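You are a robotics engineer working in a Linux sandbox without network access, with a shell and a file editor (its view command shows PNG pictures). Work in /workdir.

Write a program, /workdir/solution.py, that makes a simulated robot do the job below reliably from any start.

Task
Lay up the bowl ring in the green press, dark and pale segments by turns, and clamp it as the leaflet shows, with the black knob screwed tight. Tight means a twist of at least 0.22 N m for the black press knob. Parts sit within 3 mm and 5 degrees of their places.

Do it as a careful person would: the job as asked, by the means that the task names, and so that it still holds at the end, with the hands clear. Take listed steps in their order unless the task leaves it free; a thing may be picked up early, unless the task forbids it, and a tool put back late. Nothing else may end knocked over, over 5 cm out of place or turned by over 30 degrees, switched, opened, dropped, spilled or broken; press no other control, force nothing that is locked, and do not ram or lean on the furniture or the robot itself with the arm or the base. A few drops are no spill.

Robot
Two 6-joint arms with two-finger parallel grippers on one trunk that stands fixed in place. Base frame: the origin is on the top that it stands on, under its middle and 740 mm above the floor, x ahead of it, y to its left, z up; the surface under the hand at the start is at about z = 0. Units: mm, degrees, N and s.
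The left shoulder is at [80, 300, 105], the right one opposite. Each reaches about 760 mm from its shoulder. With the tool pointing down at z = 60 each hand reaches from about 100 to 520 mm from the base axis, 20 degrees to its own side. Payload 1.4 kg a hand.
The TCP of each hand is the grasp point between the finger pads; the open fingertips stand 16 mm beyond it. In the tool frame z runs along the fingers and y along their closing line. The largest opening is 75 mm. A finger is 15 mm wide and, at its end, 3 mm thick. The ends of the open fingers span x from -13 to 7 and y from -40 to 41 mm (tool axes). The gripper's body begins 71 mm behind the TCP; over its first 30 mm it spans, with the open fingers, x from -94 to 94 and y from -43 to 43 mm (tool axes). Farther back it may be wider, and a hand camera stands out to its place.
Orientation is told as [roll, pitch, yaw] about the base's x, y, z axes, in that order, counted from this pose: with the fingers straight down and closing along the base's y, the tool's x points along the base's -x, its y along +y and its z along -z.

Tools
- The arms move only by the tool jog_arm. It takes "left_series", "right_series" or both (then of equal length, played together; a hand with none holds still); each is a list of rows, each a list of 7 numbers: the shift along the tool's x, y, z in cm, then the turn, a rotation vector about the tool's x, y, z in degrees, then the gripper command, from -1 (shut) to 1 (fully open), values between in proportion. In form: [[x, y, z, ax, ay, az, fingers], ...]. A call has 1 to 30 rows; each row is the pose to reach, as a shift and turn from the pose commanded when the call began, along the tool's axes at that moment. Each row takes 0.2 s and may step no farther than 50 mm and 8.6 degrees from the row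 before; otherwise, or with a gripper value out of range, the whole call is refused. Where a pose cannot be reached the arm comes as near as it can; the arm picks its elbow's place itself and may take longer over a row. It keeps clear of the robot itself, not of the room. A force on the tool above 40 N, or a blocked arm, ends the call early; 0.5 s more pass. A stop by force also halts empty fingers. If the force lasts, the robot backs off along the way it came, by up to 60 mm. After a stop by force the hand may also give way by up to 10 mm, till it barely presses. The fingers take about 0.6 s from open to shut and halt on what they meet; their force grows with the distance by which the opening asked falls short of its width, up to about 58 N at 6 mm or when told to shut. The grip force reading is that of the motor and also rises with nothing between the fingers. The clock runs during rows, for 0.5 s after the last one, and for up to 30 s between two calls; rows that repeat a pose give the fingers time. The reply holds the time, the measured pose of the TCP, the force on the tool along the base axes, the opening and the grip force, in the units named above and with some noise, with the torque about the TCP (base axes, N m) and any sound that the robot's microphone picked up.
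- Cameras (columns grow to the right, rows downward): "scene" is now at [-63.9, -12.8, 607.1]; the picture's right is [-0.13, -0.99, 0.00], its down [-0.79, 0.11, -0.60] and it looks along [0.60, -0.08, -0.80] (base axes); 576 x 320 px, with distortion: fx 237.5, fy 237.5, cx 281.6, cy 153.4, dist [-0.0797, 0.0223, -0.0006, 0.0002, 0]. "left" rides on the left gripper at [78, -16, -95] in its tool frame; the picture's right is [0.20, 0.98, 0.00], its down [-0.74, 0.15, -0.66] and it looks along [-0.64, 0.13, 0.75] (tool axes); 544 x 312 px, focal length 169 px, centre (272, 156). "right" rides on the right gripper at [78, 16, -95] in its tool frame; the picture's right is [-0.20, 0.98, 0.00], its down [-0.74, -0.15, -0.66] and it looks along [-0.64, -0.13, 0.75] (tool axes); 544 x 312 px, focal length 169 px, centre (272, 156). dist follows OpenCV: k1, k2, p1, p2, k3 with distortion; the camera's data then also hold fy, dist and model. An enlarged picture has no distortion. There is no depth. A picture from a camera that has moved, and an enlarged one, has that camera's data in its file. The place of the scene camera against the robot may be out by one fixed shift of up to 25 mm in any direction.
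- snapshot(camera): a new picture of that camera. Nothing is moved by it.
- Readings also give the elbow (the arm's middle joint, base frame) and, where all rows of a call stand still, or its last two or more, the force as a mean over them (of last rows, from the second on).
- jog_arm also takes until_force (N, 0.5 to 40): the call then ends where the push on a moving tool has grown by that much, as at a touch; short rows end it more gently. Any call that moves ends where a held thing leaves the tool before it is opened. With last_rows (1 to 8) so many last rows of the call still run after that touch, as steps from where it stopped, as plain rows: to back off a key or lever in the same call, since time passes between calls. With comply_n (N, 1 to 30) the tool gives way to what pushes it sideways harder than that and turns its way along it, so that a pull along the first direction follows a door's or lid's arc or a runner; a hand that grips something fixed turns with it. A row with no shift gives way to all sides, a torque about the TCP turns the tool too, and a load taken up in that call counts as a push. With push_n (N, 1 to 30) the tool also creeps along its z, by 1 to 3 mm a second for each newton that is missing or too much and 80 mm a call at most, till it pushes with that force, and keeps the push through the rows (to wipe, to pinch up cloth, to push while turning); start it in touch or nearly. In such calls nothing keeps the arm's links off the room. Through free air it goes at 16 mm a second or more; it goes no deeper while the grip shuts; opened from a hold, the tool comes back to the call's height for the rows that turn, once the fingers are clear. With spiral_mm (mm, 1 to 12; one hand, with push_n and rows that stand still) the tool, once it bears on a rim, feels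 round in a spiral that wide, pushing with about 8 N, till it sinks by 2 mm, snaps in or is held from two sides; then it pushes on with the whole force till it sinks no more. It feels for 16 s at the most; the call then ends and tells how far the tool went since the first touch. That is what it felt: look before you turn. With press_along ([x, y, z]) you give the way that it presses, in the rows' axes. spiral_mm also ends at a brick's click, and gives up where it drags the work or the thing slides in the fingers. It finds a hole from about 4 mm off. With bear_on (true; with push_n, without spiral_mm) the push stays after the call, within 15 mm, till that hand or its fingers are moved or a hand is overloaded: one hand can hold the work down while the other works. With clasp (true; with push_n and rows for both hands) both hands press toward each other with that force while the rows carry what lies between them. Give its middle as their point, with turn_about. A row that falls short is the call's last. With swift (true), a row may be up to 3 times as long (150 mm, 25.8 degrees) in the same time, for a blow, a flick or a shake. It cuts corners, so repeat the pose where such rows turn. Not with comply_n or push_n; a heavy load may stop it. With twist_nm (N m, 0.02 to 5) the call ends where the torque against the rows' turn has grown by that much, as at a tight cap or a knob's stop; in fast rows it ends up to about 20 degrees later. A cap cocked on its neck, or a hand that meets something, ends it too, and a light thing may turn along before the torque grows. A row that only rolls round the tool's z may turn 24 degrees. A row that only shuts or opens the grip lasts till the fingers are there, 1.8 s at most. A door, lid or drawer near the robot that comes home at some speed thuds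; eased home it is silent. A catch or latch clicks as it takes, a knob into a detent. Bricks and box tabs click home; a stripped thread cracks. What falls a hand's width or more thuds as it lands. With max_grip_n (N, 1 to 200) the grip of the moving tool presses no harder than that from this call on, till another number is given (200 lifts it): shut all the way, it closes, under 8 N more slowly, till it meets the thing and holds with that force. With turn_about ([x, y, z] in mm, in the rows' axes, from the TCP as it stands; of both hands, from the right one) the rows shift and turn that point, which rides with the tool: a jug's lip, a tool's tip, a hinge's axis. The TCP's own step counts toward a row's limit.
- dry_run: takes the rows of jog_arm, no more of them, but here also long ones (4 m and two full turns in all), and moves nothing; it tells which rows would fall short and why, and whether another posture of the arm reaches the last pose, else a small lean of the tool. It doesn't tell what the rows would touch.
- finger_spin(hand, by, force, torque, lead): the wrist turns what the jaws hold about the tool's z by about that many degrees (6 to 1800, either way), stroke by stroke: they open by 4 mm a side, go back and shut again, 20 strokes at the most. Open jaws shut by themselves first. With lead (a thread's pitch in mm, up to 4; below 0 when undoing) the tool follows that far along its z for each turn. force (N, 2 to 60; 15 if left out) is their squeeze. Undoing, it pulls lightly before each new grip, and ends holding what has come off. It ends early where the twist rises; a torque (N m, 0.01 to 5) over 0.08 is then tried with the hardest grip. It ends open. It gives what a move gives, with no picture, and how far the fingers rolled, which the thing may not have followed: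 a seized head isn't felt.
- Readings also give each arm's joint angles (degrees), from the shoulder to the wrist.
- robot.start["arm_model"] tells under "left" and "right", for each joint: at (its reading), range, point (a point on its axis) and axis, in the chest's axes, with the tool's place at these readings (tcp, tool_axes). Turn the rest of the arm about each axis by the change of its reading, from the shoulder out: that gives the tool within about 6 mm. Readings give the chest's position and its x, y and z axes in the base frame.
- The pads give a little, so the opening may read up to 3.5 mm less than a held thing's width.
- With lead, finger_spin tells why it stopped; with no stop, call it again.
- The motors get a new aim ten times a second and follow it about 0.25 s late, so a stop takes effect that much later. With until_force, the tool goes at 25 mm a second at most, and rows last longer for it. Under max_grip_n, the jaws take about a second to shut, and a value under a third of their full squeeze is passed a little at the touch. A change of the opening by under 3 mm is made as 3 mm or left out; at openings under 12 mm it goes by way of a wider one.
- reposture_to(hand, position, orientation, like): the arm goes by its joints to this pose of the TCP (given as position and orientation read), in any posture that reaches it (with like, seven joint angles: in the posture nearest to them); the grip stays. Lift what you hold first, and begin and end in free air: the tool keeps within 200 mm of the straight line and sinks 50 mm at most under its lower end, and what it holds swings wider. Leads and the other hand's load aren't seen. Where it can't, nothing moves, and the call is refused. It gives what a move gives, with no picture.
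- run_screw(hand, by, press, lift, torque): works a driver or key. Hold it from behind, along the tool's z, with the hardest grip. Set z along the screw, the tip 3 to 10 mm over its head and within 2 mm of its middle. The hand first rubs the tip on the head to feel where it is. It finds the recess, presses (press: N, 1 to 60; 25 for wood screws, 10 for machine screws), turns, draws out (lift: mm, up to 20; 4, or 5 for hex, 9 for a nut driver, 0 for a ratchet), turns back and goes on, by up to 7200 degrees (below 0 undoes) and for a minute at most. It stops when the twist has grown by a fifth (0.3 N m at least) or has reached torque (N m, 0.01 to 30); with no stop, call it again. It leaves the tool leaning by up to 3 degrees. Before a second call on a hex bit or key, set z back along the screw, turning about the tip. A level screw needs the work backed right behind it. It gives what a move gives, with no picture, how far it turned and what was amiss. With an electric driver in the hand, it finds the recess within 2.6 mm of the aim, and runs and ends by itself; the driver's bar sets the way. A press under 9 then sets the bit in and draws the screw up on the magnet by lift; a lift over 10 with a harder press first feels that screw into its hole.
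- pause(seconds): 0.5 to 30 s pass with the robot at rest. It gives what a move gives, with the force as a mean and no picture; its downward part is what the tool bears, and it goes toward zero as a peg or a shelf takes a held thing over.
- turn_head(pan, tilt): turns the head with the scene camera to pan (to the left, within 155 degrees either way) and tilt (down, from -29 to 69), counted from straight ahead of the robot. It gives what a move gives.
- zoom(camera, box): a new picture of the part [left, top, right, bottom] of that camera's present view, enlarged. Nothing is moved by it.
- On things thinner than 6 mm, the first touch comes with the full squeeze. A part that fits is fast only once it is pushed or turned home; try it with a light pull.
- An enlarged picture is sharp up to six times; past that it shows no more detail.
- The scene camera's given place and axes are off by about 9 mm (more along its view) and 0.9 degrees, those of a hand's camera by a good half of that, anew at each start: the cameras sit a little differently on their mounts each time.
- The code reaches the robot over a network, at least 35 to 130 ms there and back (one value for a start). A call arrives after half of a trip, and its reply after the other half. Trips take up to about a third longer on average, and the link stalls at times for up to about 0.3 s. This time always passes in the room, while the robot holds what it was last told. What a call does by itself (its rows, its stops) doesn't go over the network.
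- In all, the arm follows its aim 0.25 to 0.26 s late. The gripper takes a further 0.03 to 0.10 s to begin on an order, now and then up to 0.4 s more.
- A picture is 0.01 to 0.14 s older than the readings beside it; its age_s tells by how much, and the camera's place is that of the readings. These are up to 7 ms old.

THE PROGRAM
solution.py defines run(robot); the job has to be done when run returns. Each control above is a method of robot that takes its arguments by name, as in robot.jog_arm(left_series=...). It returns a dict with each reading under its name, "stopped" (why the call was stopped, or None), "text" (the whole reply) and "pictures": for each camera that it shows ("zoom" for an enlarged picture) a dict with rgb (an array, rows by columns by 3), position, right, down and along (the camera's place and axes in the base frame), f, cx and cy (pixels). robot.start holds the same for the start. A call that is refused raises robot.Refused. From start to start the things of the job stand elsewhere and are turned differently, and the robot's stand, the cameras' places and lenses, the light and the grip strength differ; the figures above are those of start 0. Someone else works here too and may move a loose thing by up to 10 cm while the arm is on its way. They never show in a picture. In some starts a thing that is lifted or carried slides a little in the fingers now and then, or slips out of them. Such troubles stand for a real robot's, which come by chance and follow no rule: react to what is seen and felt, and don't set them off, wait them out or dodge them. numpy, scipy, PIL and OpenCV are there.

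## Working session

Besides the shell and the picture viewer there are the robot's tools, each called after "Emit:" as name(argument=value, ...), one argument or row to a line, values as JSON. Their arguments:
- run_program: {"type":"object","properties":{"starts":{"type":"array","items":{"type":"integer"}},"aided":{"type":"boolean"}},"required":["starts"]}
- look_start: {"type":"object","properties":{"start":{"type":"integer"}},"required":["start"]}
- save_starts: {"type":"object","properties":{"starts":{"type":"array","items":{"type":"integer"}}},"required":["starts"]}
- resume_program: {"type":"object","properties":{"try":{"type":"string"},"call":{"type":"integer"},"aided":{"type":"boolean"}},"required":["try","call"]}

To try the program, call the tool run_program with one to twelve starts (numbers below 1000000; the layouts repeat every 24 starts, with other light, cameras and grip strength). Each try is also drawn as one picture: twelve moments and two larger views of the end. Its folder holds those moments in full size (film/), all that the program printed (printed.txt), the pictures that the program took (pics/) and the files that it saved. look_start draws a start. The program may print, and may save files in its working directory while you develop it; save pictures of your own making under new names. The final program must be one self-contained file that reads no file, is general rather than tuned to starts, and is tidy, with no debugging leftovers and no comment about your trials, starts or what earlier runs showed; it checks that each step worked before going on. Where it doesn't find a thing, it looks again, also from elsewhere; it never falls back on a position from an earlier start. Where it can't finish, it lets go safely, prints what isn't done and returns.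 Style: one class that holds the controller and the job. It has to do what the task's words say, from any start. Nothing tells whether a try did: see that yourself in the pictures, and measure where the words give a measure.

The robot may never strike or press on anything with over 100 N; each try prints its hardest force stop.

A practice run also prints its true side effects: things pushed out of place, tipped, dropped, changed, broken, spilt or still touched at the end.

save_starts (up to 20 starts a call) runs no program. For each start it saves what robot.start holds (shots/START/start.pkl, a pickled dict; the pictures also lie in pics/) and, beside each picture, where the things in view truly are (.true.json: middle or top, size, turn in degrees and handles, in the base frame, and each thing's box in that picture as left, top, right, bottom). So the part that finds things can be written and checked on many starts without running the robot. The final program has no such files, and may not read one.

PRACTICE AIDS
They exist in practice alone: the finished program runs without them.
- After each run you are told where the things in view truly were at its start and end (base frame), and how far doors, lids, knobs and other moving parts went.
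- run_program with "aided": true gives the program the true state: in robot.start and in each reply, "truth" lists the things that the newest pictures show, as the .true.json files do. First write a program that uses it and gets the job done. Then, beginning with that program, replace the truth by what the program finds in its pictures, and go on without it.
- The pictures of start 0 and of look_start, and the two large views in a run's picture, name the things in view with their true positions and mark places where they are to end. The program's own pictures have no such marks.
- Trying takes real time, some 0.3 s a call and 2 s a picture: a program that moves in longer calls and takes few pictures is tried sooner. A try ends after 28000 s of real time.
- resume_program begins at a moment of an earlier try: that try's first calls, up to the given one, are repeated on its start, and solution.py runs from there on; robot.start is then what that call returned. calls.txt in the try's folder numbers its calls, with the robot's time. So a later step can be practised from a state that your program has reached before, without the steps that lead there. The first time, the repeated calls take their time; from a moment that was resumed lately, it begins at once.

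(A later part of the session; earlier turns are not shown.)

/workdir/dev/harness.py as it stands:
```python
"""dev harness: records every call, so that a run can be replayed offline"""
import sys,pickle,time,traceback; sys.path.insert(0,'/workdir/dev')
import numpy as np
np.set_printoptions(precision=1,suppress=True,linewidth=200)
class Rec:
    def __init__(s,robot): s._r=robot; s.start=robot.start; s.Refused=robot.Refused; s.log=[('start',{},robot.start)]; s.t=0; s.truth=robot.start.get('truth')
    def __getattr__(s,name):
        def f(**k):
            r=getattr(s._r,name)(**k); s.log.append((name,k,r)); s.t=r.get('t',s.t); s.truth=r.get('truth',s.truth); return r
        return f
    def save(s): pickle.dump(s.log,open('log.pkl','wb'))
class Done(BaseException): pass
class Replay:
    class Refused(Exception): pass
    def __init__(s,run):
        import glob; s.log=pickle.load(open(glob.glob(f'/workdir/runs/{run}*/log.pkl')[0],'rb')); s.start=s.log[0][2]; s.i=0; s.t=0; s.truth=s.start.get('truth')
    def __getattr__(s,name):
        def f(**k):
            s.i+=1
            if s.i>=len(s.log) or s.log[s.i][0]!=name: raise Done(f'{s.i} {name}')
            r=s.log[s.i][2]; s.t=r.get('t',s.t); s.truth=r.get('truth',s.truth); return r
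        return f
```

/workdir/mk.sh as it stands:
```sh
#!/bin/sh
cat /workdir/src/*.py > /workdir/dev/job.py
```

```bash
cd /workdir && cat src/50_class.py
```

```text
# ---------------------------------------------------------------------------------------- the job

FRICTION = np.array([0.45, 1.0, 0.9, 0.8, 0.8, 0.65])  # by how much each joint trails its aim
# A flick of the aim by more than the threshold moves a resting joint by this share of the excess.
FLICK_THRESHOLD, FLICK_SHARE = np.array([1.2, 1.4, 1.4, 1.2, 1.2, 1.2]), np.array([0.6, 0.6, 0.6, 0.35, 0.35, 0.35])
SHOULDER_JOINT = np.eye(6)[1]
# Uncertainty of an arm's model: joint zeros, the camera on its mount, the base in the world, sag.
MODEL_SPREAD = np.array([2.5] * 6 + [3] * 3 + [0.5] * 3 + [20] * 2 + [0.5] * 2)


class BowlRingJob:
    """The controller of both arms and the job. A step that has to start afresh raises
    InterruptedError; one that cannot be done raises RuntimeError."""

    def __init__(self, robot):
        self.robot = robot
        self.lenses = robot.start['pictures']
        self.white = {name: white_point(picture['rgb']) for name, picture in self.lenses.items()}
        self.arms = [self._new_arm(side) for side in SHOULDER]
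        self.main = self.board = self.press = self.head = None
        self.loose = []  # parts that lie about: kind, T, seen (by a hand camera)
        self.placed = []  # parts in the press: kind, T, place

    def _new_arm(self, side):
        reading = self.robot.start
        tool = self._read_pose(side, reading)
        arm = Record(side=side, mount=inv(tool) @ camera_pose(self.lenses[side]), model=np.zeros(len(MODEL_SPREAD)),
                     sightings=[], fix=np.eye(4), grip=75.0, load=None, in_step=False, parked=False)
        self._read(arm, reading)
        arm.aim = arm.joints
        return arm

    # ------------------------------------------------------------------------- where an arm is

    @staticmethod
    def _read_pose(side, reading):
        attitude = Rotation.from_euler('xyz', reading[side + '_orientation'], degrees=True)
        return pose(attitude.as_matrix() @ DOWN, reading[side + '_position'])

    def _read(self, arm, reading):
        """Take the joint angles from a reply, sharpened by the finer reading of the tool's position."""
        joints = np.array(reading[arm.side + '_joint angles'])[[0, 1, 3, 4, 5, 6]]
        if arm.side == 'left':
            joints = joints * [-1, 1, 1, 1, -1, -1] + [0, 0, 0, 0, 180, 0]
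        J = jacobian(lambda q: forward(arm.side, q), joints)
        miss = difference(self._read_pose(arm.side, reading), forward(arm.side, joints))
        arm.joints = joints + solve(J.T @ J + np.eye(6), J.T @ miss)
        arm.opening = reading[arm.side + '_opening']

    @staticmethod
    def _joint_errors(joints, model):
        """How far the true joint angles are from the read ones: their zeros, and sag under the arm's weight."""
        upper, fore = np.sin(np.radians(np.cumsum(joints[..., 1:3], -1))).T
        return model[:6] + np.multiply.outer(model[14] * (upper.T + 0.6 * fore.T), np.eye(6)[1]) \
            + np.multiply.outer(model[15] * fore.T, np.eye(6)[2])

    def _model_tool(self, arm, joints, model):
        return shift([*model[12:14], 0]) @ forward(arm.side, joints + self._joint_errors(joints, model))

    def _model_camera(self, arm, joints, model):
        return self._model_tool(arm, joints, model) @ nudged(arm.mount, model[6:12])

    def _tool(self, arm, joints=None):
        """The tool's pose in the world."""
        return arm.fix @ self._model_tool(arm, arm.joints if joints is None else joints, arm.model)

    def _joints_for(self, arm, T):
        true = inverse(arm.side, inv(arm.fix @ shift([*arm.model[12:14], 0])) @ T)
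        return true - self._joint_errors(true - arm.model[:6], arm.model)

    def _learn(self, arm, camera, covariance):
        """Add a sighting of where the hand's camera truly is, and fit the arm's model to all of them."""
        J = jacobian(lambda q: self._model_camera(arm, q, arm.model), arm.joints)
        weight = inv(covariance + 0.15 ** 2 * J @ J.T)  # each joint has some play
        arm.sightings.append((arm.joints, camera, weight))
        joints, cameras, weights = map(np.array, zip(*arm.sightings))
        for _ in range(3):
            J = jacobian(lambda model: self._model_camera(arm, joints, model), arm.model)
            miss = difference(cameras, self._model_camera(arm, joints, arm.model))[..., None]
            trust = 1 / (1 + miss.mT @ weights @ miss / 20 * (len(joints) > 3))
            weighted = trust * J.mT @ weights
            arm.model = arm.model + solve((weighted @ J).sum(0) + np.diag(MODEL_SPREAD ** -2),
                                          (weighted @ miss).sum(0)[:, 0] - arm.model / MODEL_SPREAD ** 2)
        arm.fix = camera @ inv(self._model_camera(arm, arm.joints, arm.model))

    # ----------------------------------------------------------------------------------- moving

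    def _send(self, arm, aims, **options):
        """Aim the joints at these angles, one row each. The last reply is returned."""
        for first in range(0, len(aims), 30):
            chunk = np.array(aims[first:first + 30])
            steps = inv(forward(arm.side, arm.aim)) @ forward(arm.side, chunk)
            rows = np.c_[steps[:, :3, 3] / 10, turn_vector(steps), np.full(len(chunk), arm.grip / 37.5 - 1)]
            reply = self.robot.jog_arm(**{arm.side + '_series': rows.tolist()}, **options)
            self._read(arm, reply)
            arm.aim, arm.parked = chunk[-1], False
            if reply['stopped']:
                arm.aim, arm.in_step = arm.joints, False
                raise InterruptedError(f'the {arm.side} arm stopped: {reply["stopped"]}')
        return reply

    def _steer(self, arm, aims, hold=0):
        """Aim the joints at these angles in turn, with rows put in between where a step is too long."""
        rows = [arm.aim]
        for aim in aims:
            step = difference(forward(arm.side, aim), forward(arm.side, rows[-1]))
            count = int(max(norm(step[:3]) / 42, norm(step[3:]) / 8.2)) + 1
            rows += list(np.linspace(rows[-1], aim, count + 1)[1:])
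        return self._send(arm, rows[1:] + rows[-1:] * hold)

    def _follow(self, arm, path, hold=0):
        """Lead the joints through these angles, aiming ahead of each by its friction."""
        aims, reached, way = [], arm.joints, np.zeros(6)
        for joints in path:
            moves = abs(joints - reached) > 0.25
            way, reached = np.where(moves, np.sign(joints - reached), way), np.where(moves, joints, reached)
            aims.append(reached + FRICTION * way)
        return self._steer(arm, aims, hold)

    def _get_in_step(self, arm):
        """After a stop the robot's commanded pose is not known; set it anew, in free air."""
        if not arm.in_step:
            aim = np.clip(arm.joints, *JOINT_RANGE.T)
            T = forward(arm.side, aim)
            attitude = Rotation.from_matrix(T[:3, :3] @ DOWN).as_euler('xyz', degrees=True)
            reply = self.robot.reposture_to(hand=arm.side, position=T[:3, 3].tolist(), orientation=attitude.tolist())
            self._read(arm, reply)
            arm.aim, arm.in_step = aim, True

    def _settle(self, arm, goal, point, tolerance, tries=6):
        """Bring a point of the tool to where a pose of the tool has it, within (level, height, yaw).

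        Friction leaves the joints a few tenths of a degree off; short flicks of the aim take that up.
        """
        def miss():
            return difference(goal @ point, self._tool(arm) @ point)

        for _ in range(tries):
            error, lag = miss(), self._joints_for(arm, goal) - arm.joints
            if (np.array([norm(error[:2]), abs(error[2]), abs(error[5])]) < tolerance).all() and norm(error[3:5]) < 1.5:
                return True
            if abs(lag).max() > 0.9:
                self._follow(arm, [arm.joints + lag], hold=1)
                continue
            J = jacobian(lambda q: self._tool(arm, q) @ point, arm.joints)
            weight = 1 / np.array([tolerance[0], tolerance[0], tolerance[1], 2, 2, tolerance[2]]) ** 2
            step = solve(J.T * weight @ J + np.diag([1e4, 6, 1e4, 1, 1, 1]), J.T * weight @ error)
            flick = np.where(abs(step) > 0.05, np.sign(step) * FLICK_THRESHOLD + step / FLICK_SHARE, 0).clip(-3.4, 3.4)
            self._send(arm, [arm.joints, arm.joints + flick, arm.joints])
        return False

    def _raised(self, arm, T, height):
        """The joint angles for a pose lifted by a height. Where the wrist cannot keep the tool's
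        attitude up there, the shoulder makes up the rest."""
        for share in (1, 0.5, 0.25, 0):
            joints = self._joints_for(arm, shift(share * height * Z) @ T)
            if leeway(joints) > 0:
                break
        lever = norm(T[:2, 3] - SHOULDER[arm.side][:2]) - 20
        return joints - np.degrees((1 - share) * height / lever) * SHOULDER_JOINT

    def _set_grip(self, arm, opening, aim=None, rows=3):
        arm.grip = float(np.clip(opening, 0, 75))
        self._send(arm, [arm.aim if aim is None else aim] * rows)

    def _obstacles(self):
        return [(BOARD, self.board), (PRESS, self.press)] + [(SOLIDS[p.kind], p.T) for p in self.loose + self.placed]

    def _room(self, tool, opening, load=None, ignore=None):
        """How far the gripper at a pose, with a (solid, pose in the tool) as its load, is from all else."""
        hand = [(FINGER, tool @ finger) for finger in finger_poses(opening)] + [(BODY, tool)]
        hand += [(load[0], tool @ load[1])] if load else []
        points = np.vstack([moved(T, solid.points[::1 + len(solid.points) // 350]) for solid, T in hand])
        things = [thing for thing in self._obstacles() if ignore is None or thing[1] is not ignore.T]
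        stud = self.press[:3, 3] + np.outer([STUD_TOP - 4, STUD_TOP - 20], Z)
        return min(points[:, 2].min(), distance_to(things, points), distance_to(hand, stud) - STUD_RADIUS,
                   self._room_behind(points))

    def _room_behind(self, points):
        """The leaflet and other people's things stand behind the board; no part of the hand goes there."""
        local = moved(inv(self.board), points)
        return (BOARD_SIZE[0] / 2 + 40 + 0.15 * local[:, 2] - local[:, 0]).min()

    def _travel(self, arm, goal, hold=0):
        """Go to these joint angles through free air, the shoulder lifting the hand over what is in the way."""
        for other in self.arms:
            if other is not arm:
                self._park(other)
        self._get_in_step(arm)
        load = arm.load and (SOLIDS[arm.load.kind], arm.load.held)

        def room(joints):
            return self._room(self._tool(arm, joints), max(arm.opening, arm.grip), load)

        ends = self._tool(arm, np.linspace(arm.joints, goal, 9))
        steps = difference(ends[1:], ends[:-1])
        count = int(np.maximum(norm(steps[:, :3], axis=1) / 40, norm(steps[:, 3:], axis=1) / 7.5).sum()) + 1
        share = np.linspace(0, 1, count + 1)
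        wanted = np.minimum(22, min(room(arm.joints), room(goal)) - 1 + 5 * np.minimum(share, 1 - share) * count)
        for tuck in (0, 8, 16):
            path = arm.joints + np.outer(share, goal - arm.joints) + tuck * np.outer(np.sin(np.pi * share), [0, -1, 1.2, 0, 0, 0])
            corners = moved(self._tool(arm, path), np.vstack([BODY.pieces[0], [0, 0, TIP]]))
            if count < 3 or self._room_behind(corners[1:-1].reshape(-1, 3)) > min(10, wanted[0]):
                break
        lift = np.zeros(count + 1)
        for i in range(1, count):
            while lift[i] < 30 and room(path[i] - lift[i] * SHOULDER_JOINT) < wanted[i]:
                lift[i] += 2
        lift = (lift - 3 * np.maximum(abs(np.arange(count + 1)[:, None] - np.arange(count + 1)) - 1, 0)).max(1)
        path = list(path - np.outer(lift, SHOULDER_JOINT)) + [goal] * bool(lift[-1])
        self._follow(arm, path[0 if lift[0] else 1:], hold)

    def _park(self, arm):
        """Raise the arm and swing it out of the way of the other and of the scene camera."""
        if not arm.parked:
            self._get_in_step(arm)
            rest = np.array([60 if arm.side == 'left' else -60, -10, 85, 75, 90, 0])
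            lever = max(200, norm(self._tool(arm)[:2, 3] - SHOULDER[arm.side][:2]))
            up = arm.joints - np.degrees(max(0, 200 - self._tool(arm)[2, 3]) / lever) * SHOULDER_JOINT
            arm.grip = arm.grip if arm.load else 75.0
            self._steer(arm, [up, np.r_[(2 * up[0] + rest[0]) / 3, (up[1:] + 3 * rest[1:]) / 4], rest])
            arm.parked = True

    # ---------------------------------------------------------------------------------- looking

    def _zoom(self, camera, T, points):
        """An enlarged picture that holds these points, from a camera at pose T."""
        lens = self.lenses[camera]
        size = np.array(lens['rgb'].shape[1::-1])
        flat = project(Record(T=T, f=1, centre=0), points).clip(-2, 2)
        square = np.minimum((flat ** 2).sum(1, keepdims=True), 1.5)
        k1, k2 = lens.get('dist', (0, 0))[:2]
        pixels = (flat * (1 + k1 * square + k2 * square ** 2) * lens['f'] + [lens['cx'], lens['cy']]).clip(0, size)
        half = size / 2 * np.clip((np.ptp(pixels, axis=0) / size).max(), 1 / 6, 0.98)
        middle = np.clip((pixels.min(0) + pixels.max(0)) / 2, half, size - half)
        box = np.round(np.r_[middle - half, middle + half]).astype(int).tolist()
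        return self.robot.zoom(camera=camera, box=box)['pictures']['zoom']

    def _scene_view(self, points):
        picture = self._zoom('scene', self.head.fix @ self.head.T, points)
        return make_view(picture, self.head.fix @ camera_pose(picture), self.white['scene'])

    def _hand_view(self, arm, points):
        """A picture of these points from the hand's camera, with its fingers masked."""
        mount = nudged(arm.mount, arm.model[6:12])
        picture = self._zoom(arm.side, self._tool(arm) @ mount, points)
        arm.joints = inverse(arm.side, camera_pose(picture) @ inv(arm.mount))
        view = make_view(picture, self._tool(arm) @ mount, self.white[arm.side])
        view.mount = mount
        view.blockers = [(FINGER, self._tool(arm) @ finger) for finger in finger_poses(arm.opening)]
        width = int(view.f / 45) * 2 + 1
        view.free = 1 - cv2.dilate(silhouette(view, view.blockers), np.ones((width, width), np.uint8))
        return view

    @staticmethod
    def _around(middle, radius):
        return middle + np.c_[polygon(radius, 12), np.zeros(12)]

    def _turn_head(self, pan, tilt):
        self.robot.turn_head(pan=float(pan), tilt=float(tilt))
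        self.robot.pause(seconds=0.5)
        picture = self.robot.snapshot(camera='scene')['pictures']['scene']
        self.head = Record(T=camera_pose(picture), fix=np.eye(4))

    def _find_board(self):
        """Find the press and its board with the scene camera, and level that camera on the board."""
        for pan in (0, -30, 30):
            self._turn_head(pan, 52)
            view = self._scene_view(self._around(np.array([380, 0, 0]), 900))
            green, points = from_above(view, colour_map(view, 'press'), (380, 0), (700, 1500), 4, PRESS_FLOOR)
            disc = cv2.getStructuringElement(cv2.MORPH_ELLIPSE, (45, 45)).astype(np.float32)
            cover = cv2.filter2D(green, -1, disc / disc.sum())
            if cover.max() > 0.7:
                press = points[cover > cover.max() - 0.03].mean(0)
                toward = press - self.head.T[:3, 3]
                self._turn_head(np.degrees(np.arctan2(toward[1], toward[0])), 52)
                if self._level_on_board(press * [1, 1, 0]):
                    return
        raise RuntimeError('the press and its board were not found')

    def _level_on_board(self, press):
        view = self._scene_view(press + np.array([[x, y, 0] for x in (-230, 280) for y in (-430, 430)]))
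        blue, points = from_above(view, colour_map(view, 'board'), press, (700, 1100), 3, BOARD_TOP)
        mask = cv2.morphologyEx((blue > 0.5).astype(np.uint8), cv2.MORPH_OPEN, np.ones((3, 3), np.uint8))
        count, labels = cv2.connectedComponents(cv2.morphologyEx(mask, cv2.MORPH_CLOSE, np.ones((7, 7), np.uint8)))
        if count < 2:
            return False
        middle, size, angle = cv2.minAreaRect(points[labels == np.bincount(labels[labels > 0]).argmax(), :2].astype(np.float32))
        guess = shift([*middle, 0]) @ turn(((angle + 90 * (size[0] > size[1]) + 90) % 180 - 90) * Z)
        spread = [20, 20, 20, 1.5, 1.5, 3]
        fit = fit_pose(view, BOARD, guess, spread, [20, 10, 4], colour_map(view, 'board'))
        fit = fit_pose(view, BOARD, guess, spread, [3, 2.5], start=fit.T)
        if fit.support < 0.5:
            return False
        self.board = shift(fit.T[:3, 3] * [1, 1, 0]) @ turn(turn_vector(fit.T)[2] * Z)
        self.head.fix = self.board @ inv(fit.T)
        press = moved(self.head.fix, press[None])[0] * [1, 1, 0]
        view = self._scene_view(self._around(press + 40 * Z, 150))
        fits = [self._fit_press(view, shift(press) @ turn(yaw * Z), [15, 15, 2, 0.3, 0.3, 6], 30) for yaw in (0, -12, 12)]
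        fit = max(fits, key=lambda result: result.support)
        self.press = shift(fit.T[:3, 3] * [1, 1, 0]) @ turn(turn_vector(fit.T)[2] * Z)
        return fit.support > 0.4

    @staticmethod
    def _fit_press(view, guess, spread, error):
        """Fit the press to a picture in which it may be off by `error` mm: its green outline, then its edges."""
        mm = view.f / norm(guess[:3, 3] - view.T[:3, 3])
        searches = [search * mm for search in (40, 20, 8, 3) if search < 2 * error]
        start = fit_pose(view, PRESS_BASE, guess, spread, searches, colour_map(view, 'press')).T
        return fit_pose(view, PRESS, guess, spread, [max(3, 3 * mm), max(3, 1.5 * mm), 2.5], start=start)

    def _sight_press(self, arm, view, error=4):
        """Correct the arm and the view by where the press shows. Tells whether it showed well enough."""
        own = list(view.blockers)
        view.blockers += [(SOLIDS[part.kind], part.T) for part in self.placed if part.kind != 'plate']
        fit = self._fit_press(view, self.press, [error] * 3 + [min(3, error / 4)] * 3, error)
        view.blockers = own
        if fit.support < 0.45 or fit.count < 60:
            return False
        correction = self.press @ inv(fit.T)
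        lever = np.eye(6)
        lever[:3, 3:] = np.radians(np.cross(np.eye(3), view.T[:3, 3] - fit.T[:3, 3])).T
        view.T = correction @ view.T
        view.blockers = [(solid, correction @ T) for solid, T in own]
        self._learn(arm, view.T, 4 * lever @ inv(fit.information) @ lever.T)
        return True

    def _viewpoints(self, arm, target, distance, margin):
        """The joint angles from which the hand's camera has a point in plain view, the most upright first."""
        ray = unit(arm.mount[:3, 2] - 0.2 * arm.mount[:3, 1])
        attitudes = np.array([lean @ spin @ pose(DOWN) for lean in leanings([15, 30, 45], 8) for spin in spins(360, 30)])
        tools = shift(target) @ attitudes @ shift(-arm.mount[:3, 3] - distance * ray)
        joints = self._joints_for(arm, tools)
        steep = tilt(-attitudes[:, :3, :3] @ ray)
        return [joints[i] for i in np.flatnonzero((leeway(joints) > 2) & (steep < 62))
                if self._room(tools[i], 75) > margin]

    def _calibrate(self, arm):
        """Look at the press from several sides, which tells the errors of the arm and its camera."""
        target = self.press[:3, 3] + PRESS_FLOOR * Z
        for _ in range(10):
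            if len(arm.sightings) >= (6 if arm is self.main else 4):
                return
            first = not arm.sightings
            for distance in (300, 360, 420) if first else (215, 270, 330, 400):
                choices = np.array(self._viewpoints(arm, target, distance, 35 if first else 25))
                if len(choices) > 8:
                    break
            been = np.array([sighting[0] for sighting in arm.sightings] + [arm.joints])
            novelty = norm((choices[:, None] - been) * [1, 1, 1, 1, 1.5, 0.5], axis=2).min(1)
            effort = abs(choices - arm.joints).max(1)
            arm.grip = 75.0
            self._travel(arm, choices[np.argmax(np.minimum(novelty, 45) - 0.1 * effort - first * abs(choices[:, 5]))], hold=4)
            error = 50 if first else 20 if len(arm.sightings) < 3 else 10
            self._sight_press(arm, self._hand_view(arm, self._around(target, PRESS_RADIUS + 1.3 * error)), error)
        raise RuntimeError(f'the {arm.side} hand could not make out the press')

    def _ground(self, point):
        """The height of the table, the board or the press under a point."""
        if norm(point[:2] - self.press[:2, 3]) < PRESS_RADIUS:
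            return PRESS_FLOOR + STEP_HEIGHT
        return BOARD_TOP * (abs(moved(inv(self.board), point[None])[0, :2]) < BOARD_SIZE / 2).all()

    def _missing(self, kind):
        return (5 if SOLIDS[kind] is SEGMENT else 1) - sum(part.kind == kind for part in self.placed)

    @staticmethod
    def _cover(view, part, width):
        """Leave the pixels of a known part, and some round them, out of the search."""
        if part.kind != 'plate':
            outline = silhouette(view, [(SOLIDS[part.kind], part.T)])
            view.free &= 1 - cv2.dilate(outline, np.ones((width, width), np.uint8))

    @staticmethod
    def _shows(view, part):
        """Whether a part should be well in view, if it is where it is thought to be."""
        outline = silhouette(view, [(SOLIDS[part.kind], part.T)])
        pixel = project(view, part.T[None, :3, 3])[0]
        return (abs(pixel - view.size / 2) < view.size * 0.4).all() and view.free[outline > 0].mean() > 0.7

    def _spots(self, view, kind, middle, size):
        """Yield the points at which a picture has patches of a kind's colour that nothing explains yet."""
        blur, least = {'plate': (30, 0.7), 'collar': (5, 0.55)}.get(kind, (7, 0.55))
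        _, points = from_above(view, view.grey, middle, np.add(size, 4 * blur), 2, 24)
        local = moved(inv(self.board), points)[..., :2]
        allowed = (abs(points - middle)[..., :2] < np.array(size) / 2).all(-1) & (local[..., 0] < BOARD_SIZE[0] / 2 + 35)
        if kind == 'plate':
            allowed &= (abs(local) < BOARD_SIZE / 2 - 20).all(-1)
        for _ in range(8):
            cover = from_above(view, colour_map(view, kind) * view.free, middle, np.add(size, 4 * blur), 2, 24)[0]
            cover = cv2.GaussianBlur(cover, (0, 0), blur / 2) * allowed
            if cover.max() < least:
                return
            peak = points.reshape(-1, 3)[cover.argmax()]
            spot = points[(cover > 0.93 * cover.max()) & (norm(points - peak, axis=2) < 3 * blur)].mean(0)
            allowed &= norm(points - spot, axis=2) > 3 * blur
            height = self._ground(spot) + {'plate': 18, 'collar': 6}.get(kind, 12)
            yield point_at(view, project(view, spot[None]), height)[0]

    def _search(self, view, middle, size, kinds, close):
        """Renew the list of loose parts in a patch of the table. `close` is true for a hand's view."""
        def note(kind, fit):
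            self.loose = [part for part in self.loose if part.kind != kind or norm(part.T[:3, 3] - fit.T[:3, 3]) > 16]
            self.loose.append(Record(kind=kind, T=fit.T, merit=fit.merit, seen=close))
            self._cover(view, self.loose[-1], 3)

        view.blockers += [(BOARD, self.board @ shift(-Z))]
        due = [part for part in self.loose if part.kind in kinds and self._shows(view, part)
               and (abs(part.T[:2, 3] - middle[:2]) < np.array(size) / 2).all()]
        self.loose = [part for part in self.loose if not any(part is other for other in due)]
        for part in self.placed + self.loose:
            self._cover(view, part, 7)
        for part in due:
            if part.seen or SOLIDS[part.kind] is SEGMENT:
                fit = refit(view, part.kind, part.T)
                if fit.merit > GOOD_MERIT[part.kind] + 0.1:
                    note(part.kind, fit)
        for kind in filter(self._missing, kinds):
            for spot in self._spots(view, kind, middle, size):
                fit = best_pose(view, kind, spot)
                if fit.merit > GOOD_MERIT[kind] - (0.15 if close else 0.25):
                    note(kind, fit)

    def _survey(self):
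        """Find the loose parts with the scene camera, both arms out of its way."""
        for arm in self.arms:
            self._park(arm)
        self.loose = []
        size = np.array([245, 460])
        for x, y in np.ndindex(2, 2):
            middle = self.board[:3, 3] + [(x - 0.5) * size[0] - 30, (y - 0.5) * size[1], 0]
            corners = middle + np.array([[u, v, 20] for u in (-1, 1) for v in (-1, 1)]) * [*(size / 2 + 45), 1]
            self._search(self._scene_view(corners), middle, size + 10, SOLIDS, close=False)

    def _inspect(self, arm, middle, radius, kind):
        """Renew the loose parts round a point from where the hand now is."""
        kinds = [other for other in SOLIDS if other != 'plate' or kind == 'plate']
        self._search(self._hand_view(arm, self._around(middle, radius + 15)), middle, (2 * radius,) * 2, kinds, close=True)
```

```bash
cd /workdir && cat src/60_plan.py; cat solution.py | tail -60
```

```text
    # --------------------------------------------------------------------------------- planning

    @staticmethod
    def _strain(joints):
        """A cost for postures near the end of a joint's range; infinite beyond it."""
        room = leeway(joints)
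        return np.where(room > 0.5, (np.maximum(0, 7 - room) / 4) ** 2, np.inf)

    def _pick_check(self, part, ways):
        """A function that tells for a grip's number how wide to open, and what its tightness costs."""
        known = {}

        def check(i):
            if i not in known:
                known[i] = None, np.inf
                for gap, cost in ((18, 0), (10, 1.5)):
                    room = min(self._room(ways.tool[i] @ shift(-back * Z), ways.width[i] + gap) for back in (0, 12))
                    if room > 1:
                        known[i] = ways.width[i] + gap, cost + max(0, 3 - room) / 2
                        break
            return known[i]

        return check

    @staticmethod
    def _cheapest(costs, extra_cost):
        """The index and cost of the best choice, where a further cost is dear to work out."""
        best = None, np.inf
        for flat in np.argsort(costs, axis=None)[:400]:
            index = np.unravel_index(flat, costs.shape)
            if not costs[index] < best[1] - 0.2:
                break
            cost = costs[index] + extra_cost(*index)
            best = (index, cost) if cost < best[1] else best
        return best

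    def _tools_at(self, kind, place, held):
        """The tool's poses that have a held part at its place: one for each way the part fits there."""
        ways = [np.eye(4), turn(180 * X)] if SOLIDS[kind] is SEGMENT else spins(360, 15)
        tools = np.array([place @ way @ inv(held) for way in ways])
        if kind == 'collar':
            tools = np.where(tools[..., 2:3, 2:3] > 0, place @ turn(180 * X) @ inv(place) @ tools, tools)
        return tools

    def _place_costs(self, arm, kind, tools):
        """What it costs to reach the tool's poses at a place, and the way there from above."""
        rise = 12 if SOLIDS[kind] is SEGMENT else STUD_TOP + 12 - self._stack_height()
        costs = sum(self._strain(self._joints_for(arm, shift(up * Z) @ tools)) for up in (0, rise))
        return costs + (tilt(-tools[..., :3, 2]) / (8 if kind == 'knob' else 25)) ** 2

    def _plan_direct(self, arm, part, places):
        """The best grip in which an arm can take a part straight to one of the places, or None."""
        ways = grips(part.kind, part.T)
        pick_joints = self._joints_for(arm, ways.tool)
        pick_costs = ways.cost + self._strain(pick_joints)
        use = np.flatnonzero(ways.final & np.isfinite(pick_costs))
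        if not len(use):
            return None
        tools = np.array([self._tools_at(part.kind, place, ways.held[use]) for place in places])
        wrist = np.nan_to_num(self._joints_for(arm, tools)[..., 5] - pick_joints[use, 5])
        here = abs(pick_joints[use, 5] - arm.joints[5]) * (not arm.parked)
        costs = pick_costs[use] + self._place_costs(arm, part.kind, tools) + (abs(wrist) + here) / 250
        check = self._pick_check(part, ways)

        def tightness(place, way, i):
            cost = check(use[i])[1]
            room = self._room(tools[place, way, i], ways.width[use[i]] + 6, ignore=part) if cost < np.inf else 0
            return cost + (max(0, 3 - room) if room > 1 else np.inf)

        index, cost = self._cheapest(costs, tightness)
        if index is None:
            return None
        i = use[index[2]]
        return Record(arm=arm, part=part, tool=ways.tool[i], held=ways.held[i], width=ways.width[i],
                      opening=check(i)[0], place=places[index[0]], rest=None, cost=cost)

    def _free_spots(self, part):
        """Some well spread points on the board where a part can be set down, handy for the main arm."""
        radius = SOLIDS[part.kind].radius
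        x, y = (np.arange(-half, half, 15) for half in BOARD_SIZE / 2 - radius - 12)
        points = moved(self.board, np.stack(np.broadcast_arrays(x[:, None], y, BOARD_TOP), -1).reshape(-1, 3))
        others = [(other.T, SOLIDS[other.kind].radius) for other in self.loose if other is not part]
        gap = np.min([norm(points[:, :2] - T[:2, 3], axis=1) - size - radius
                      for T, size in others + [(self.press, PRESS_RADIUS)]], 0)
        reach = norm(points[:, :2] - SHOULDER[self.main.side][:2], axis=1)
        costs = (np.maximum(0, 40 - gap) / 15) ** 2 + (np.maximum(0, abs(reach - 320) - 90) / 40) ** 2 \
            + norm(points - part.T[:3, 3], axis=1) / 400 + np.where(gap < 4, np.inf, 0)
        spots = []
        while len(spots) < 8 and costs.min() < np.inf:
            spots.append((points[costs.argmin()], costs.min()))
            costs[norm(points - spots[-1][0], axis=1) < 50] = np.inf
        return spots

    def _rest_tools(self, arm, part, held):
        """For each way of holding a part, the poses of the tool that set it down on free spots, with
        their costs and the poses in which the part then comes to rest: arrays by grip and choice."""
        solid, spots = SOLIDS[part.kind], self._free_spots(part)
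        attitudes, bonus, limits = map(np.array, zip(*resting_attitudes(part.kind, part.T)))
        tools = attitudes[:, None] @ inv(held)
        slant = tilt(-tools[..., :3, 2])
        lean = np.clip((slant - 20) * 0.7, 0, limits[:, None])  # the part falls the rest of the way
        costs = bonus[:, None] + 1.5 * (lean / (limits[:, None] + 1)) ** 2 + ((slant - lean) / 30) ** 2
        best = np.where(slant - lean < 42, costs, np.inf).argmin(0), np.arange(len(held))
        costs = np.where(slant - lean < 42, costs, np.inf)[best]
        leaning = turn(lean[best][:, None] * unit(np.cross(Z, tools[best][:, :3, 2]))) @ attitudes[best[0]]
        stand, final = (shift(np.outer([-lowest(solid, T) for T in poses], Z)) @ poses
                        for poses in (leaning, attitudes[best[0]]))
        bases = np.array([shift(spot) @ spin for spot, _ in spots for spin in spins(360, 15)]).reshape(-1, 4, 4)
        tools, final = bases @ (stand @ inv(held))[:, None], bases @ final[:, None]
        costs = costs[:, None] + np.repeat([cost for _, cost in spots], 24) + self._strain(self._joints_for(arm, tools))
        if solid is SEGMENT:  # lying across the main arm's reach, it can be taken either way round
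            costs += 4 * (final[..., :2, 1] * unit(final[..., :2, 3] - SHOULDER[self.main.side][:2])).sum(-1) ** 2
        return tools, costs, final

    def _plan_transfer(self, arm, part):
        """The best way for an arm to set a part down upright and handy, or nearer to that, or None."""
        ways = grips(part.kind, part.T)
        pick_joints = self._joints_for(arm, ways.tool)
        pick_costs = ways.cost + self._strain(pick_joints)
        check = self._pick_check(part, ways)
        use = np.array([i for i in np.argsort(pick_costs)[:300] if pick_costs[i] < np.inf and check(i)[0]], int)
        if not len(use):
            return None
        tools, costs, final = self._rest_tools(arm, part, ways.held[use])
        wrist = np.nan_to_num(self._joints_for(arm, tools)[..., 5] - pick_joints[use, 5:])
        costs += (pick_costs[use] + [check(i)[1] for i in use])[:, None] + abs(wrist) / 250
        costs[costs > np.sort(costs)[:, 7:8]] = np.inf

        def tightness(i, choice):
            room = self._room(tools[i, choice], ways.width[use[i]] + 14, ignore=part)
            return max(0, 4 - room) / 2 if room > 1 else np.inf

        index, cost = self._cheapest(costs, tightness)
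        if index is None:
            return None
        i = use[index[0]]
        return Record(arm=arm, part=part, tool=ways.tool[i], held=ways.held[i], width=ways.width[i],
                      opening=check(i)[0], place=None, rest=(tools[index], final[index]), cost=cost + 30)

    def _plan(self, parts, places):
        """What to do next: take one of the parts to a place or, if none can go there yet, rearrange one."""
        plans = [plan for part in parts if (plan := self._plan_direct(self.main, part, places))]
        if not plans or min(plan.cost for plan in plans) > 12:
            for part in parts:
                for arm in self.arms:
                    if plan := self._plan_transfer(arm, part):
                        plan.cost += 1.5 * (arm is not self.main) + 0.5 * arm.parked
                        plans.append(plan)
        return min(plans, key=lambda plan: plan.cost, default=None)

    def _stack_height(self):
        """The top of what lies in the press."""
        return PRESS_FLOOR + 22 + sum({'plate': 24, 'collar': 10}.get(part.kind, 0) for part in self.placed)

    def _places(self, kind):
        """The free places for a kind of part. Dark segments take every other side of the decagon."""
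        if SOLIDS[kind] is not SEGMENT:
            return [self.press @ shift((self._stack_height() - lowest(SOLIDS[kind], np.eye(4))) * Z)]
        places = [self.press @ turn(36 * side * Z) @ shift([RING_RADIUS, 0, PRESS_FLOOR + 11])
                  for side in range(kind == 'pale', 10, 2)]
        return [place for place in places if all(norm(place[:3, 3] - part.T[:3, 3]) > 15 for part in self.placed)]

import sys; sys.path.insert(0,'/workdir/dev')
from harness import *
import job
def run(robot):
    R=Rec(robot)
    try:
        j=job.BowlRingJob(R)
        for a in j.arms: j._park(a)
        j._find_board(); print('board',j.board[:2,3],job.turn_vector(j.board)[2].round(2),'press',j.press[:2,3]-j.board[:2,3],job.turn_vector(j.press)[2].round(2),R.t)
        j.main=min(j.arms,key=lambda a:job.norm(job.SHOULDER[a.side][:2]-j.press[:2,3]))
        j._survey(); print(''.join(sorted(p.kind[:2] for p in j.loose)),R.t)
        for a in j.arms: j._calibrate(a); print(a.side,a.model,R.t)
    finally: R.save()
```

```bash
cd /workdir && cat dev/harness.py dev/dv.py dev/t7.py dev/t8.py; ./mk.sh; ls runs runs/009_start0; cat start0/pics/000_scene.true.json 2>/dev/null | head -50
```

```text
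"""dev harness: records every call, so that a run can be replayed offline"""
import sys,pickle,time,traceback; sys.path.insert(0,'/workdir/dev')
import numpy as np
np.set_printoptions(precision=1,suppress=True,linewidth=200)
class Rec:
    def __init__(s,robot): s._r=robot; s.start=robot.start; s.Refused=robot.Refused; s.log=[('start',{},robot.start)]; s.t=0; s.truth=robot.start.get('truth')
    def __getattr__(s,name):
        def f(**k):
            r=getattr(s._r,name)(**k); s.log.append((name,k,r)); s.t=r.get('t',s.t); s.truth=r.get('truth',s.truth); return r
        return f
    def save(s): pickle.dump(s.log,open('log.pkl','wb'))
class Done(BaseException): pass
class Replay:
    class Refused(Exception): pass
    def __init__(s,run):
        import glob; s.log=pickle.load(open(glob.glob(f'/workdir/runs/{run}*/log.pkl')[0],'rb')); s.start=s.log[0][2]; s.i=0; s.t=0; s.truth=s.start.get('truth')
    def __getattr__(s,name):
        def f(**k):
            s.i+=1
            if s.i>=len(s.log) or s.log[s.i][0]!=name: raise Done(f'{s.i} {name}')
            r=s.log[s.i][2]; s.t=r.get('t',s.t); s.truth=r.get('truth',s.truth); return r
        return f
"""dev drawing + dataset helpers"""
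import sys,pickle,time; sys.path.insert(0,'/workdir/dev')
import numpy as np, cv2
import job as J
from job import *
np.set_printoptions(precision=2,suppress=True,linewidth=200)
def rgb_of(v): return v.rgb.astype(np.uint8)
def draw(v,solid,T,img=None,sc=1,col=(255,0,255)):
    if img is None: img=cv2.resize(rgb_of(v),None,fx=sc,fy=sc,interpolation=cv2.INTER_CUBIC)
    idx,_=visible_edges(v,solid,T)
    for x in (project(v,moved(T,solid.points[idx]))+.5)*sc-.5: cv2.circle(img,(int(round(x[0]*16)),int(round(x[1]*16))),10,col,-1,cv2.LINE_AA,4)
    return img
def crop(v,solid,T,size=200,text=''):
    c=project(v,T[None,:3,3])[0]; r=solid.radius*1.35*v.f/norm(T[:3,3]-v.T[:3,3]); k=size/2/r
    img=cv2.warpAffine(rgb_of(v),np.array([[k,0,size/2-k*c[0]],[0,k,size/2-k*c[1]]]),(size,size),flags=cv2.INTER_CUBIC)
    idx,_=visible_edges(v,solid,T)
    for x in (project(v,moved(T,solid.points[idx]))-c)*k+size/2: cv2.circle(img,(int(round(x[0]*16)),int(round(x[1]*16))),9,(255,0,255),-1,cv2.LINE_AA,4)
    cv2.putText(img,text,(2,11),0,.38,(0,0,0),3); cv2.putText(img,text,(2,11),0,.38,(255,255,0),1); return img
def sheet(ims,cols,fn='/workdir/tmp/m.png'):
    h=max(i.shape[0] for i in ims); w=max(i.shape[1] for i in ims)
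    ims=[cv2.copyMakeBorder(i,0,h-i.shape[0],0,w-i.shape[1],0) for i in ims]; ims=list(ims)+[ims[0]*0]*(-len(ims)%cols)
    cv2.imwrite(fn,np.vstack([np.hstack(ims[i:i+cols]) for i in range(0,len(ims),cols)])[...,::-1])
KIND={'walnut segment':'dark','maple segment':'pale','clear press plate':'plate','brass collar':'collar','black press knob':'knob'}
def data007(starts=(2,8,10,22,9,12,13,16)):
    for s in starts:
        L=pickle.load(open(f'/workdir/runs/007_start{s}/log.pkl','rb')); W={c:white_point(p['rgb']) for c,p in L[0][2]['pictures'].items()}; op={}
        for nm,k,r,t in L:
            for h in('left','right'):
                if h+'_opening' in r: op[h]=r[h+'_opening']
            if nm=='zoom':
                p=r['pictures']['zoom']; v=make_view(p,camera_pose(p),W[k['camera']]); v.cam=k['camera']; v.s=s; v.tag=t; v.truth=r.get('truth'); v.free=np.ones(v.size[::-1],np.uint8)
                if v.cam!='scene':
                    import kin
                    Xc=inv(kin.Tread(L[0][2],v.cam))@camera_pose(L[0][2]['pictures'][v.cam]); v.tool=v.T@inv(Xc)
                    v.blockers=[(FINGER,v.tool@f) for f in finger_poses(op[v.cam])]
                    v.free=1-cv2.dilate(silhouette(v,v.blockers),np.ones((31,31),np.uint8))
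                yield v
# planner feasibility on all layouts, from surveys of the saved starts' truth (approximate attitudes)
from dv import *
import json,glob
def world(s):
    st=pickle.load(open(f'/workdir/shots/{s}/start.pkl','rb')); j=J.BowlRingJob(Record(start=st)); th={}
    for f in glob.glob(f'/workdir/shots/{s}/pics/*.true.json'):
        for t in json.load(open(f))['things']: th[t['name'],tuple(t['centre'])]=t
    c=[t['centre'] for t in th.values() if 'plate' in t['name']]; p=[t['centre'] for t in th.values() if t['name']=='ring press']
    c=np.array(c[0])-[90,-200,0] if c else np.array(p[0]); c[2]=0
    j.press=shift(c); j.board=shift(c+[30,0,0]); j.main=min(j.arms,key=lambda a:norm(SHOULDER[a.side][:2]-c[:2]))
    for t in th.values():
        if t['name'] not in KIND: continue
        k=KIND[t['name']]; loc=np.array(t['centre'])-j.board[:3,3]; out=np.sign(loc[0])*X if abs(loc[0])-170>abs(loc[1])-350 else np.sign(loc[1])*Y
        R=turn((t['yaw']+90)*Z); tl=t['tilt']
        if k in('dark','pale') and tl>50: R=R@turn(90*(1 if t['centre'][0]%2 else -1)*Y); tl=abs(tl-90)
        T=shift(t['centre'])@turn(tl*np.cross(Z,out))@R
        j.loose.append(Record(kind=k,T=T,seen=True,merit=2))
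    for a in j.arms: a.parked=True; a.model[:6]=np.random.default_rng(s+seed).normal(0,1.8,6)*(seed>0)
    return j
seed=int(sys.argv[1])
for s in map(int,sys.argv[2:]) if sys.argv[2:] else range(24):
    j=world(s); out=[]; t0=time.time()
    for kind in('dark','pale','plate','collar','knob'):
        for it in range(14):
            parts=[p for p in j.loose if p.kind==kind]
            if not parts: break
            p=j._plan(parts,j._places(kind))
            if not p: out.append(f'!{kind}{[q.T[:3,3].round().tolist() for q in parts]}'); break
            tl=tilt(-p.tool[:3,2])
            if p.rest: out.append(f'{p.arm.side[0].upper()}{tl:.0f}>{tilt(-p.rest[0][:3,2]):.0f}'+('?' if p.cost>48 else '')); p.part.T=p.rest[1]
            else: out.append(kind[0]+(f'{tl:.0f}' if tl>5 else '')+(f'({p.cost:.0f})' if p.cost>4 else '')); j.loose=[q for q in j.loose if q is not p.part]; j.placed.append(Record(kind=kind,T=p.place))
    print(s,' '.join(out),f'{time.time()-t0:.0f}s',flush=True)
import sys; sys.argv=['',0,'99'][:2]+['2']
src=open('t7.py').read().split('seed=int')[0]; seed=0; exec(src)
for s in(2,10):
    j=world(s); p=[p for p in j.loose if p.kind=='collar'][0]; print(p.T)
    j.loose=[p]; w=grips('collar',p.T); a=j.arms[0]; q=j._joints_for(a,w.tool); ok=np.flatnonzero(leeway(q)>0); print(len(w.tool),len(ok))
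    res=[]
    for i in ok:
        hand=[(FINGER,w.tool[i]@f) for f in finger_poses(w.width[i]+10)]; F=np.vstack([moved(T,s.points) for s,T in hand]); B=moved(w.tool[i],BODY.points)
        r=[F[:,2].min(),distance_to([(BOARD,j.board)],F),distance_to([(BOARD,j.board)],B),j._room_behind(np.vstack([F,B])),distance_to([(COLLAR,p.T)],F),distance_to([(PRESS,j.press)],np.vstack([F,B]))]
        res.append([min(r),w.width[i],tilt(-w.tool[i,:3,2]),w.cost[i],*q[i],*r])
    res=np.array(res); print(res[np.argsort(-res[:,0])[:6]].round(0))
for pitch in (0,10,20,30,35,40,45):
    print(pitch,[max(r for r in range(300,800,2) if leeway(inverse('left',shift([60+r,300,12])@turn(-pitch*Y)@turn(y*Z)@pose(DOWN)@shift(-16*Z)))>0) for y in(0,45,90,112)])
runs:
003_start2
004_start0
005_start0
005_start8
006_start0
006_start8
007_start10
007_start12
007_start13
007_start16
007_start2
007_start22
007_start8
007_start9
008_start4
009_start0
009_start10
009_start2
009_start8

runs/009_start0:
calls.txt
film
film.png
log.pkl
pics
printed.txt
solution.py
```

View /workdir/start0/pics/000_scene.png

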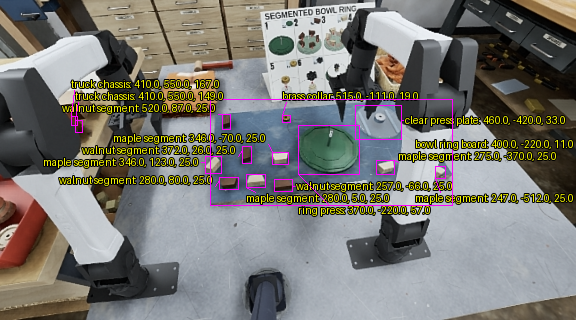

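Emit:
run_program(
  starts=[0],
  aided=true,
)

```text
start 0: the program ran to its end; ended at 65 s after 39 calls; force stops 0; side effects: none; picture: runs/010_start0/film.png
truly, at the start (base frame, mm): walnut segment middle [280.0, 80.0, 25.0], turned -90.0 degrees; maple segment middle [280.0, 5.0, 25.0], turned 90.0 degrees; walnut segment middle [257.0, -66.0, 25.0], turned 91.0 degrees; maple segment middle [346.0, 123.0, 25.0], turned -38.0 degrees; walnut segment middle [372.0, 26.0, 25.0], turned -4.0 degrees; maple segment middle [346.0, -70.0, 25.0], turned -90.0 degrees; walnut segment middle [520.0, 87.0, 25.0], turned -1.0 degrees; maple segment middle [275.0, -370.0, 25.0], turned -82.0 degrees; maple segment middle [247.0, -512.0, 25.0], turned -140.0 degrees; clear press plate middle [460.0, -420.0, 33.0], turned -90.0 degrees; brass collar middle [515.0, -111.0, 19.0], turned 126.0 degrees; black press knob middle [400.0, -565.0, 25.0], turned -176.0 degrees; ring press middle [370.0, -220.0, 57.0], turned -90.0 degrees; bowl ring board middle [400.0, -220.0, 11.0], turned -90.0 degrees; truck chassis middle [410.0, 550.0, 149.0], turned 92.0 degrees; truck chassis middle [410.0, 550.0, 167.0], turned 91.0 degrees
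truly, at the end (base frame, mm): walnut segment middle [280.0, 80.0, 25.0], turned -90.0 degrees; maple segment middle [280.0, 5.0, 25.0], turned 90.0 degrees; walnut segment middle [257.0, -66.0, 25.0], turned 91.0 degrees; maple segment middle [346.0, 123.0, 25.0], turned -38.0 degrees; walnut segment middle [372.0, 26.0, 25.0], turned -4.0 degrees; walnut segment middle [520.0, 87.0, 25.0], turned -1.0 degrees; maple segment middle [275.0, -370.0, 25.0], turned -82.0 degrees; walnut segment middle [242.0, -435.0, 25.0], turned -166.0 degrees; maple segment middle [247.0, -512.0, 25.0], turned -140.0 degrees; clear press plate middle [460.0, -420.0, 33.0], turned -90.0 degrees; brass collar middle [515.0, -111.0, 19.0], turned 126.0 degrees; ring press middle [370.0, -220.0, 57.0], turned -90.0 degrees; bowl ring board middle [400.0, -220.0, 11.0], turned -90.0 degrees; truck chassis middle [410.0, 550.0, 185.0], turned 92.0 degrees; truck chassis middle [410.0, 550.0, 167.0], turned 91.0 degrees; truck chassis middle [410.0, 550.0, 149.0], turned 92.0 degrees
board [ 399.2 -209.6] -0.39 press [-30.2  -0.8] -0.23 11.7
cocodadadadadaknknknknknpapapapapl 11.7
left [-0.2  0.3  0.5 -2.1  0.  -1.6 -2.2  1.2  1.8 -0.3  0.1 -0.1 -8.4 13.9 -0.2  0. ] 40.0
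right [ 0.5 -0.5  0.2 -0.3  2.7 -0.  -0.6 -4.1  2.7 -0.2  0.1  0.2 -2.  13.7  0.2 -0. ] 65.0
```

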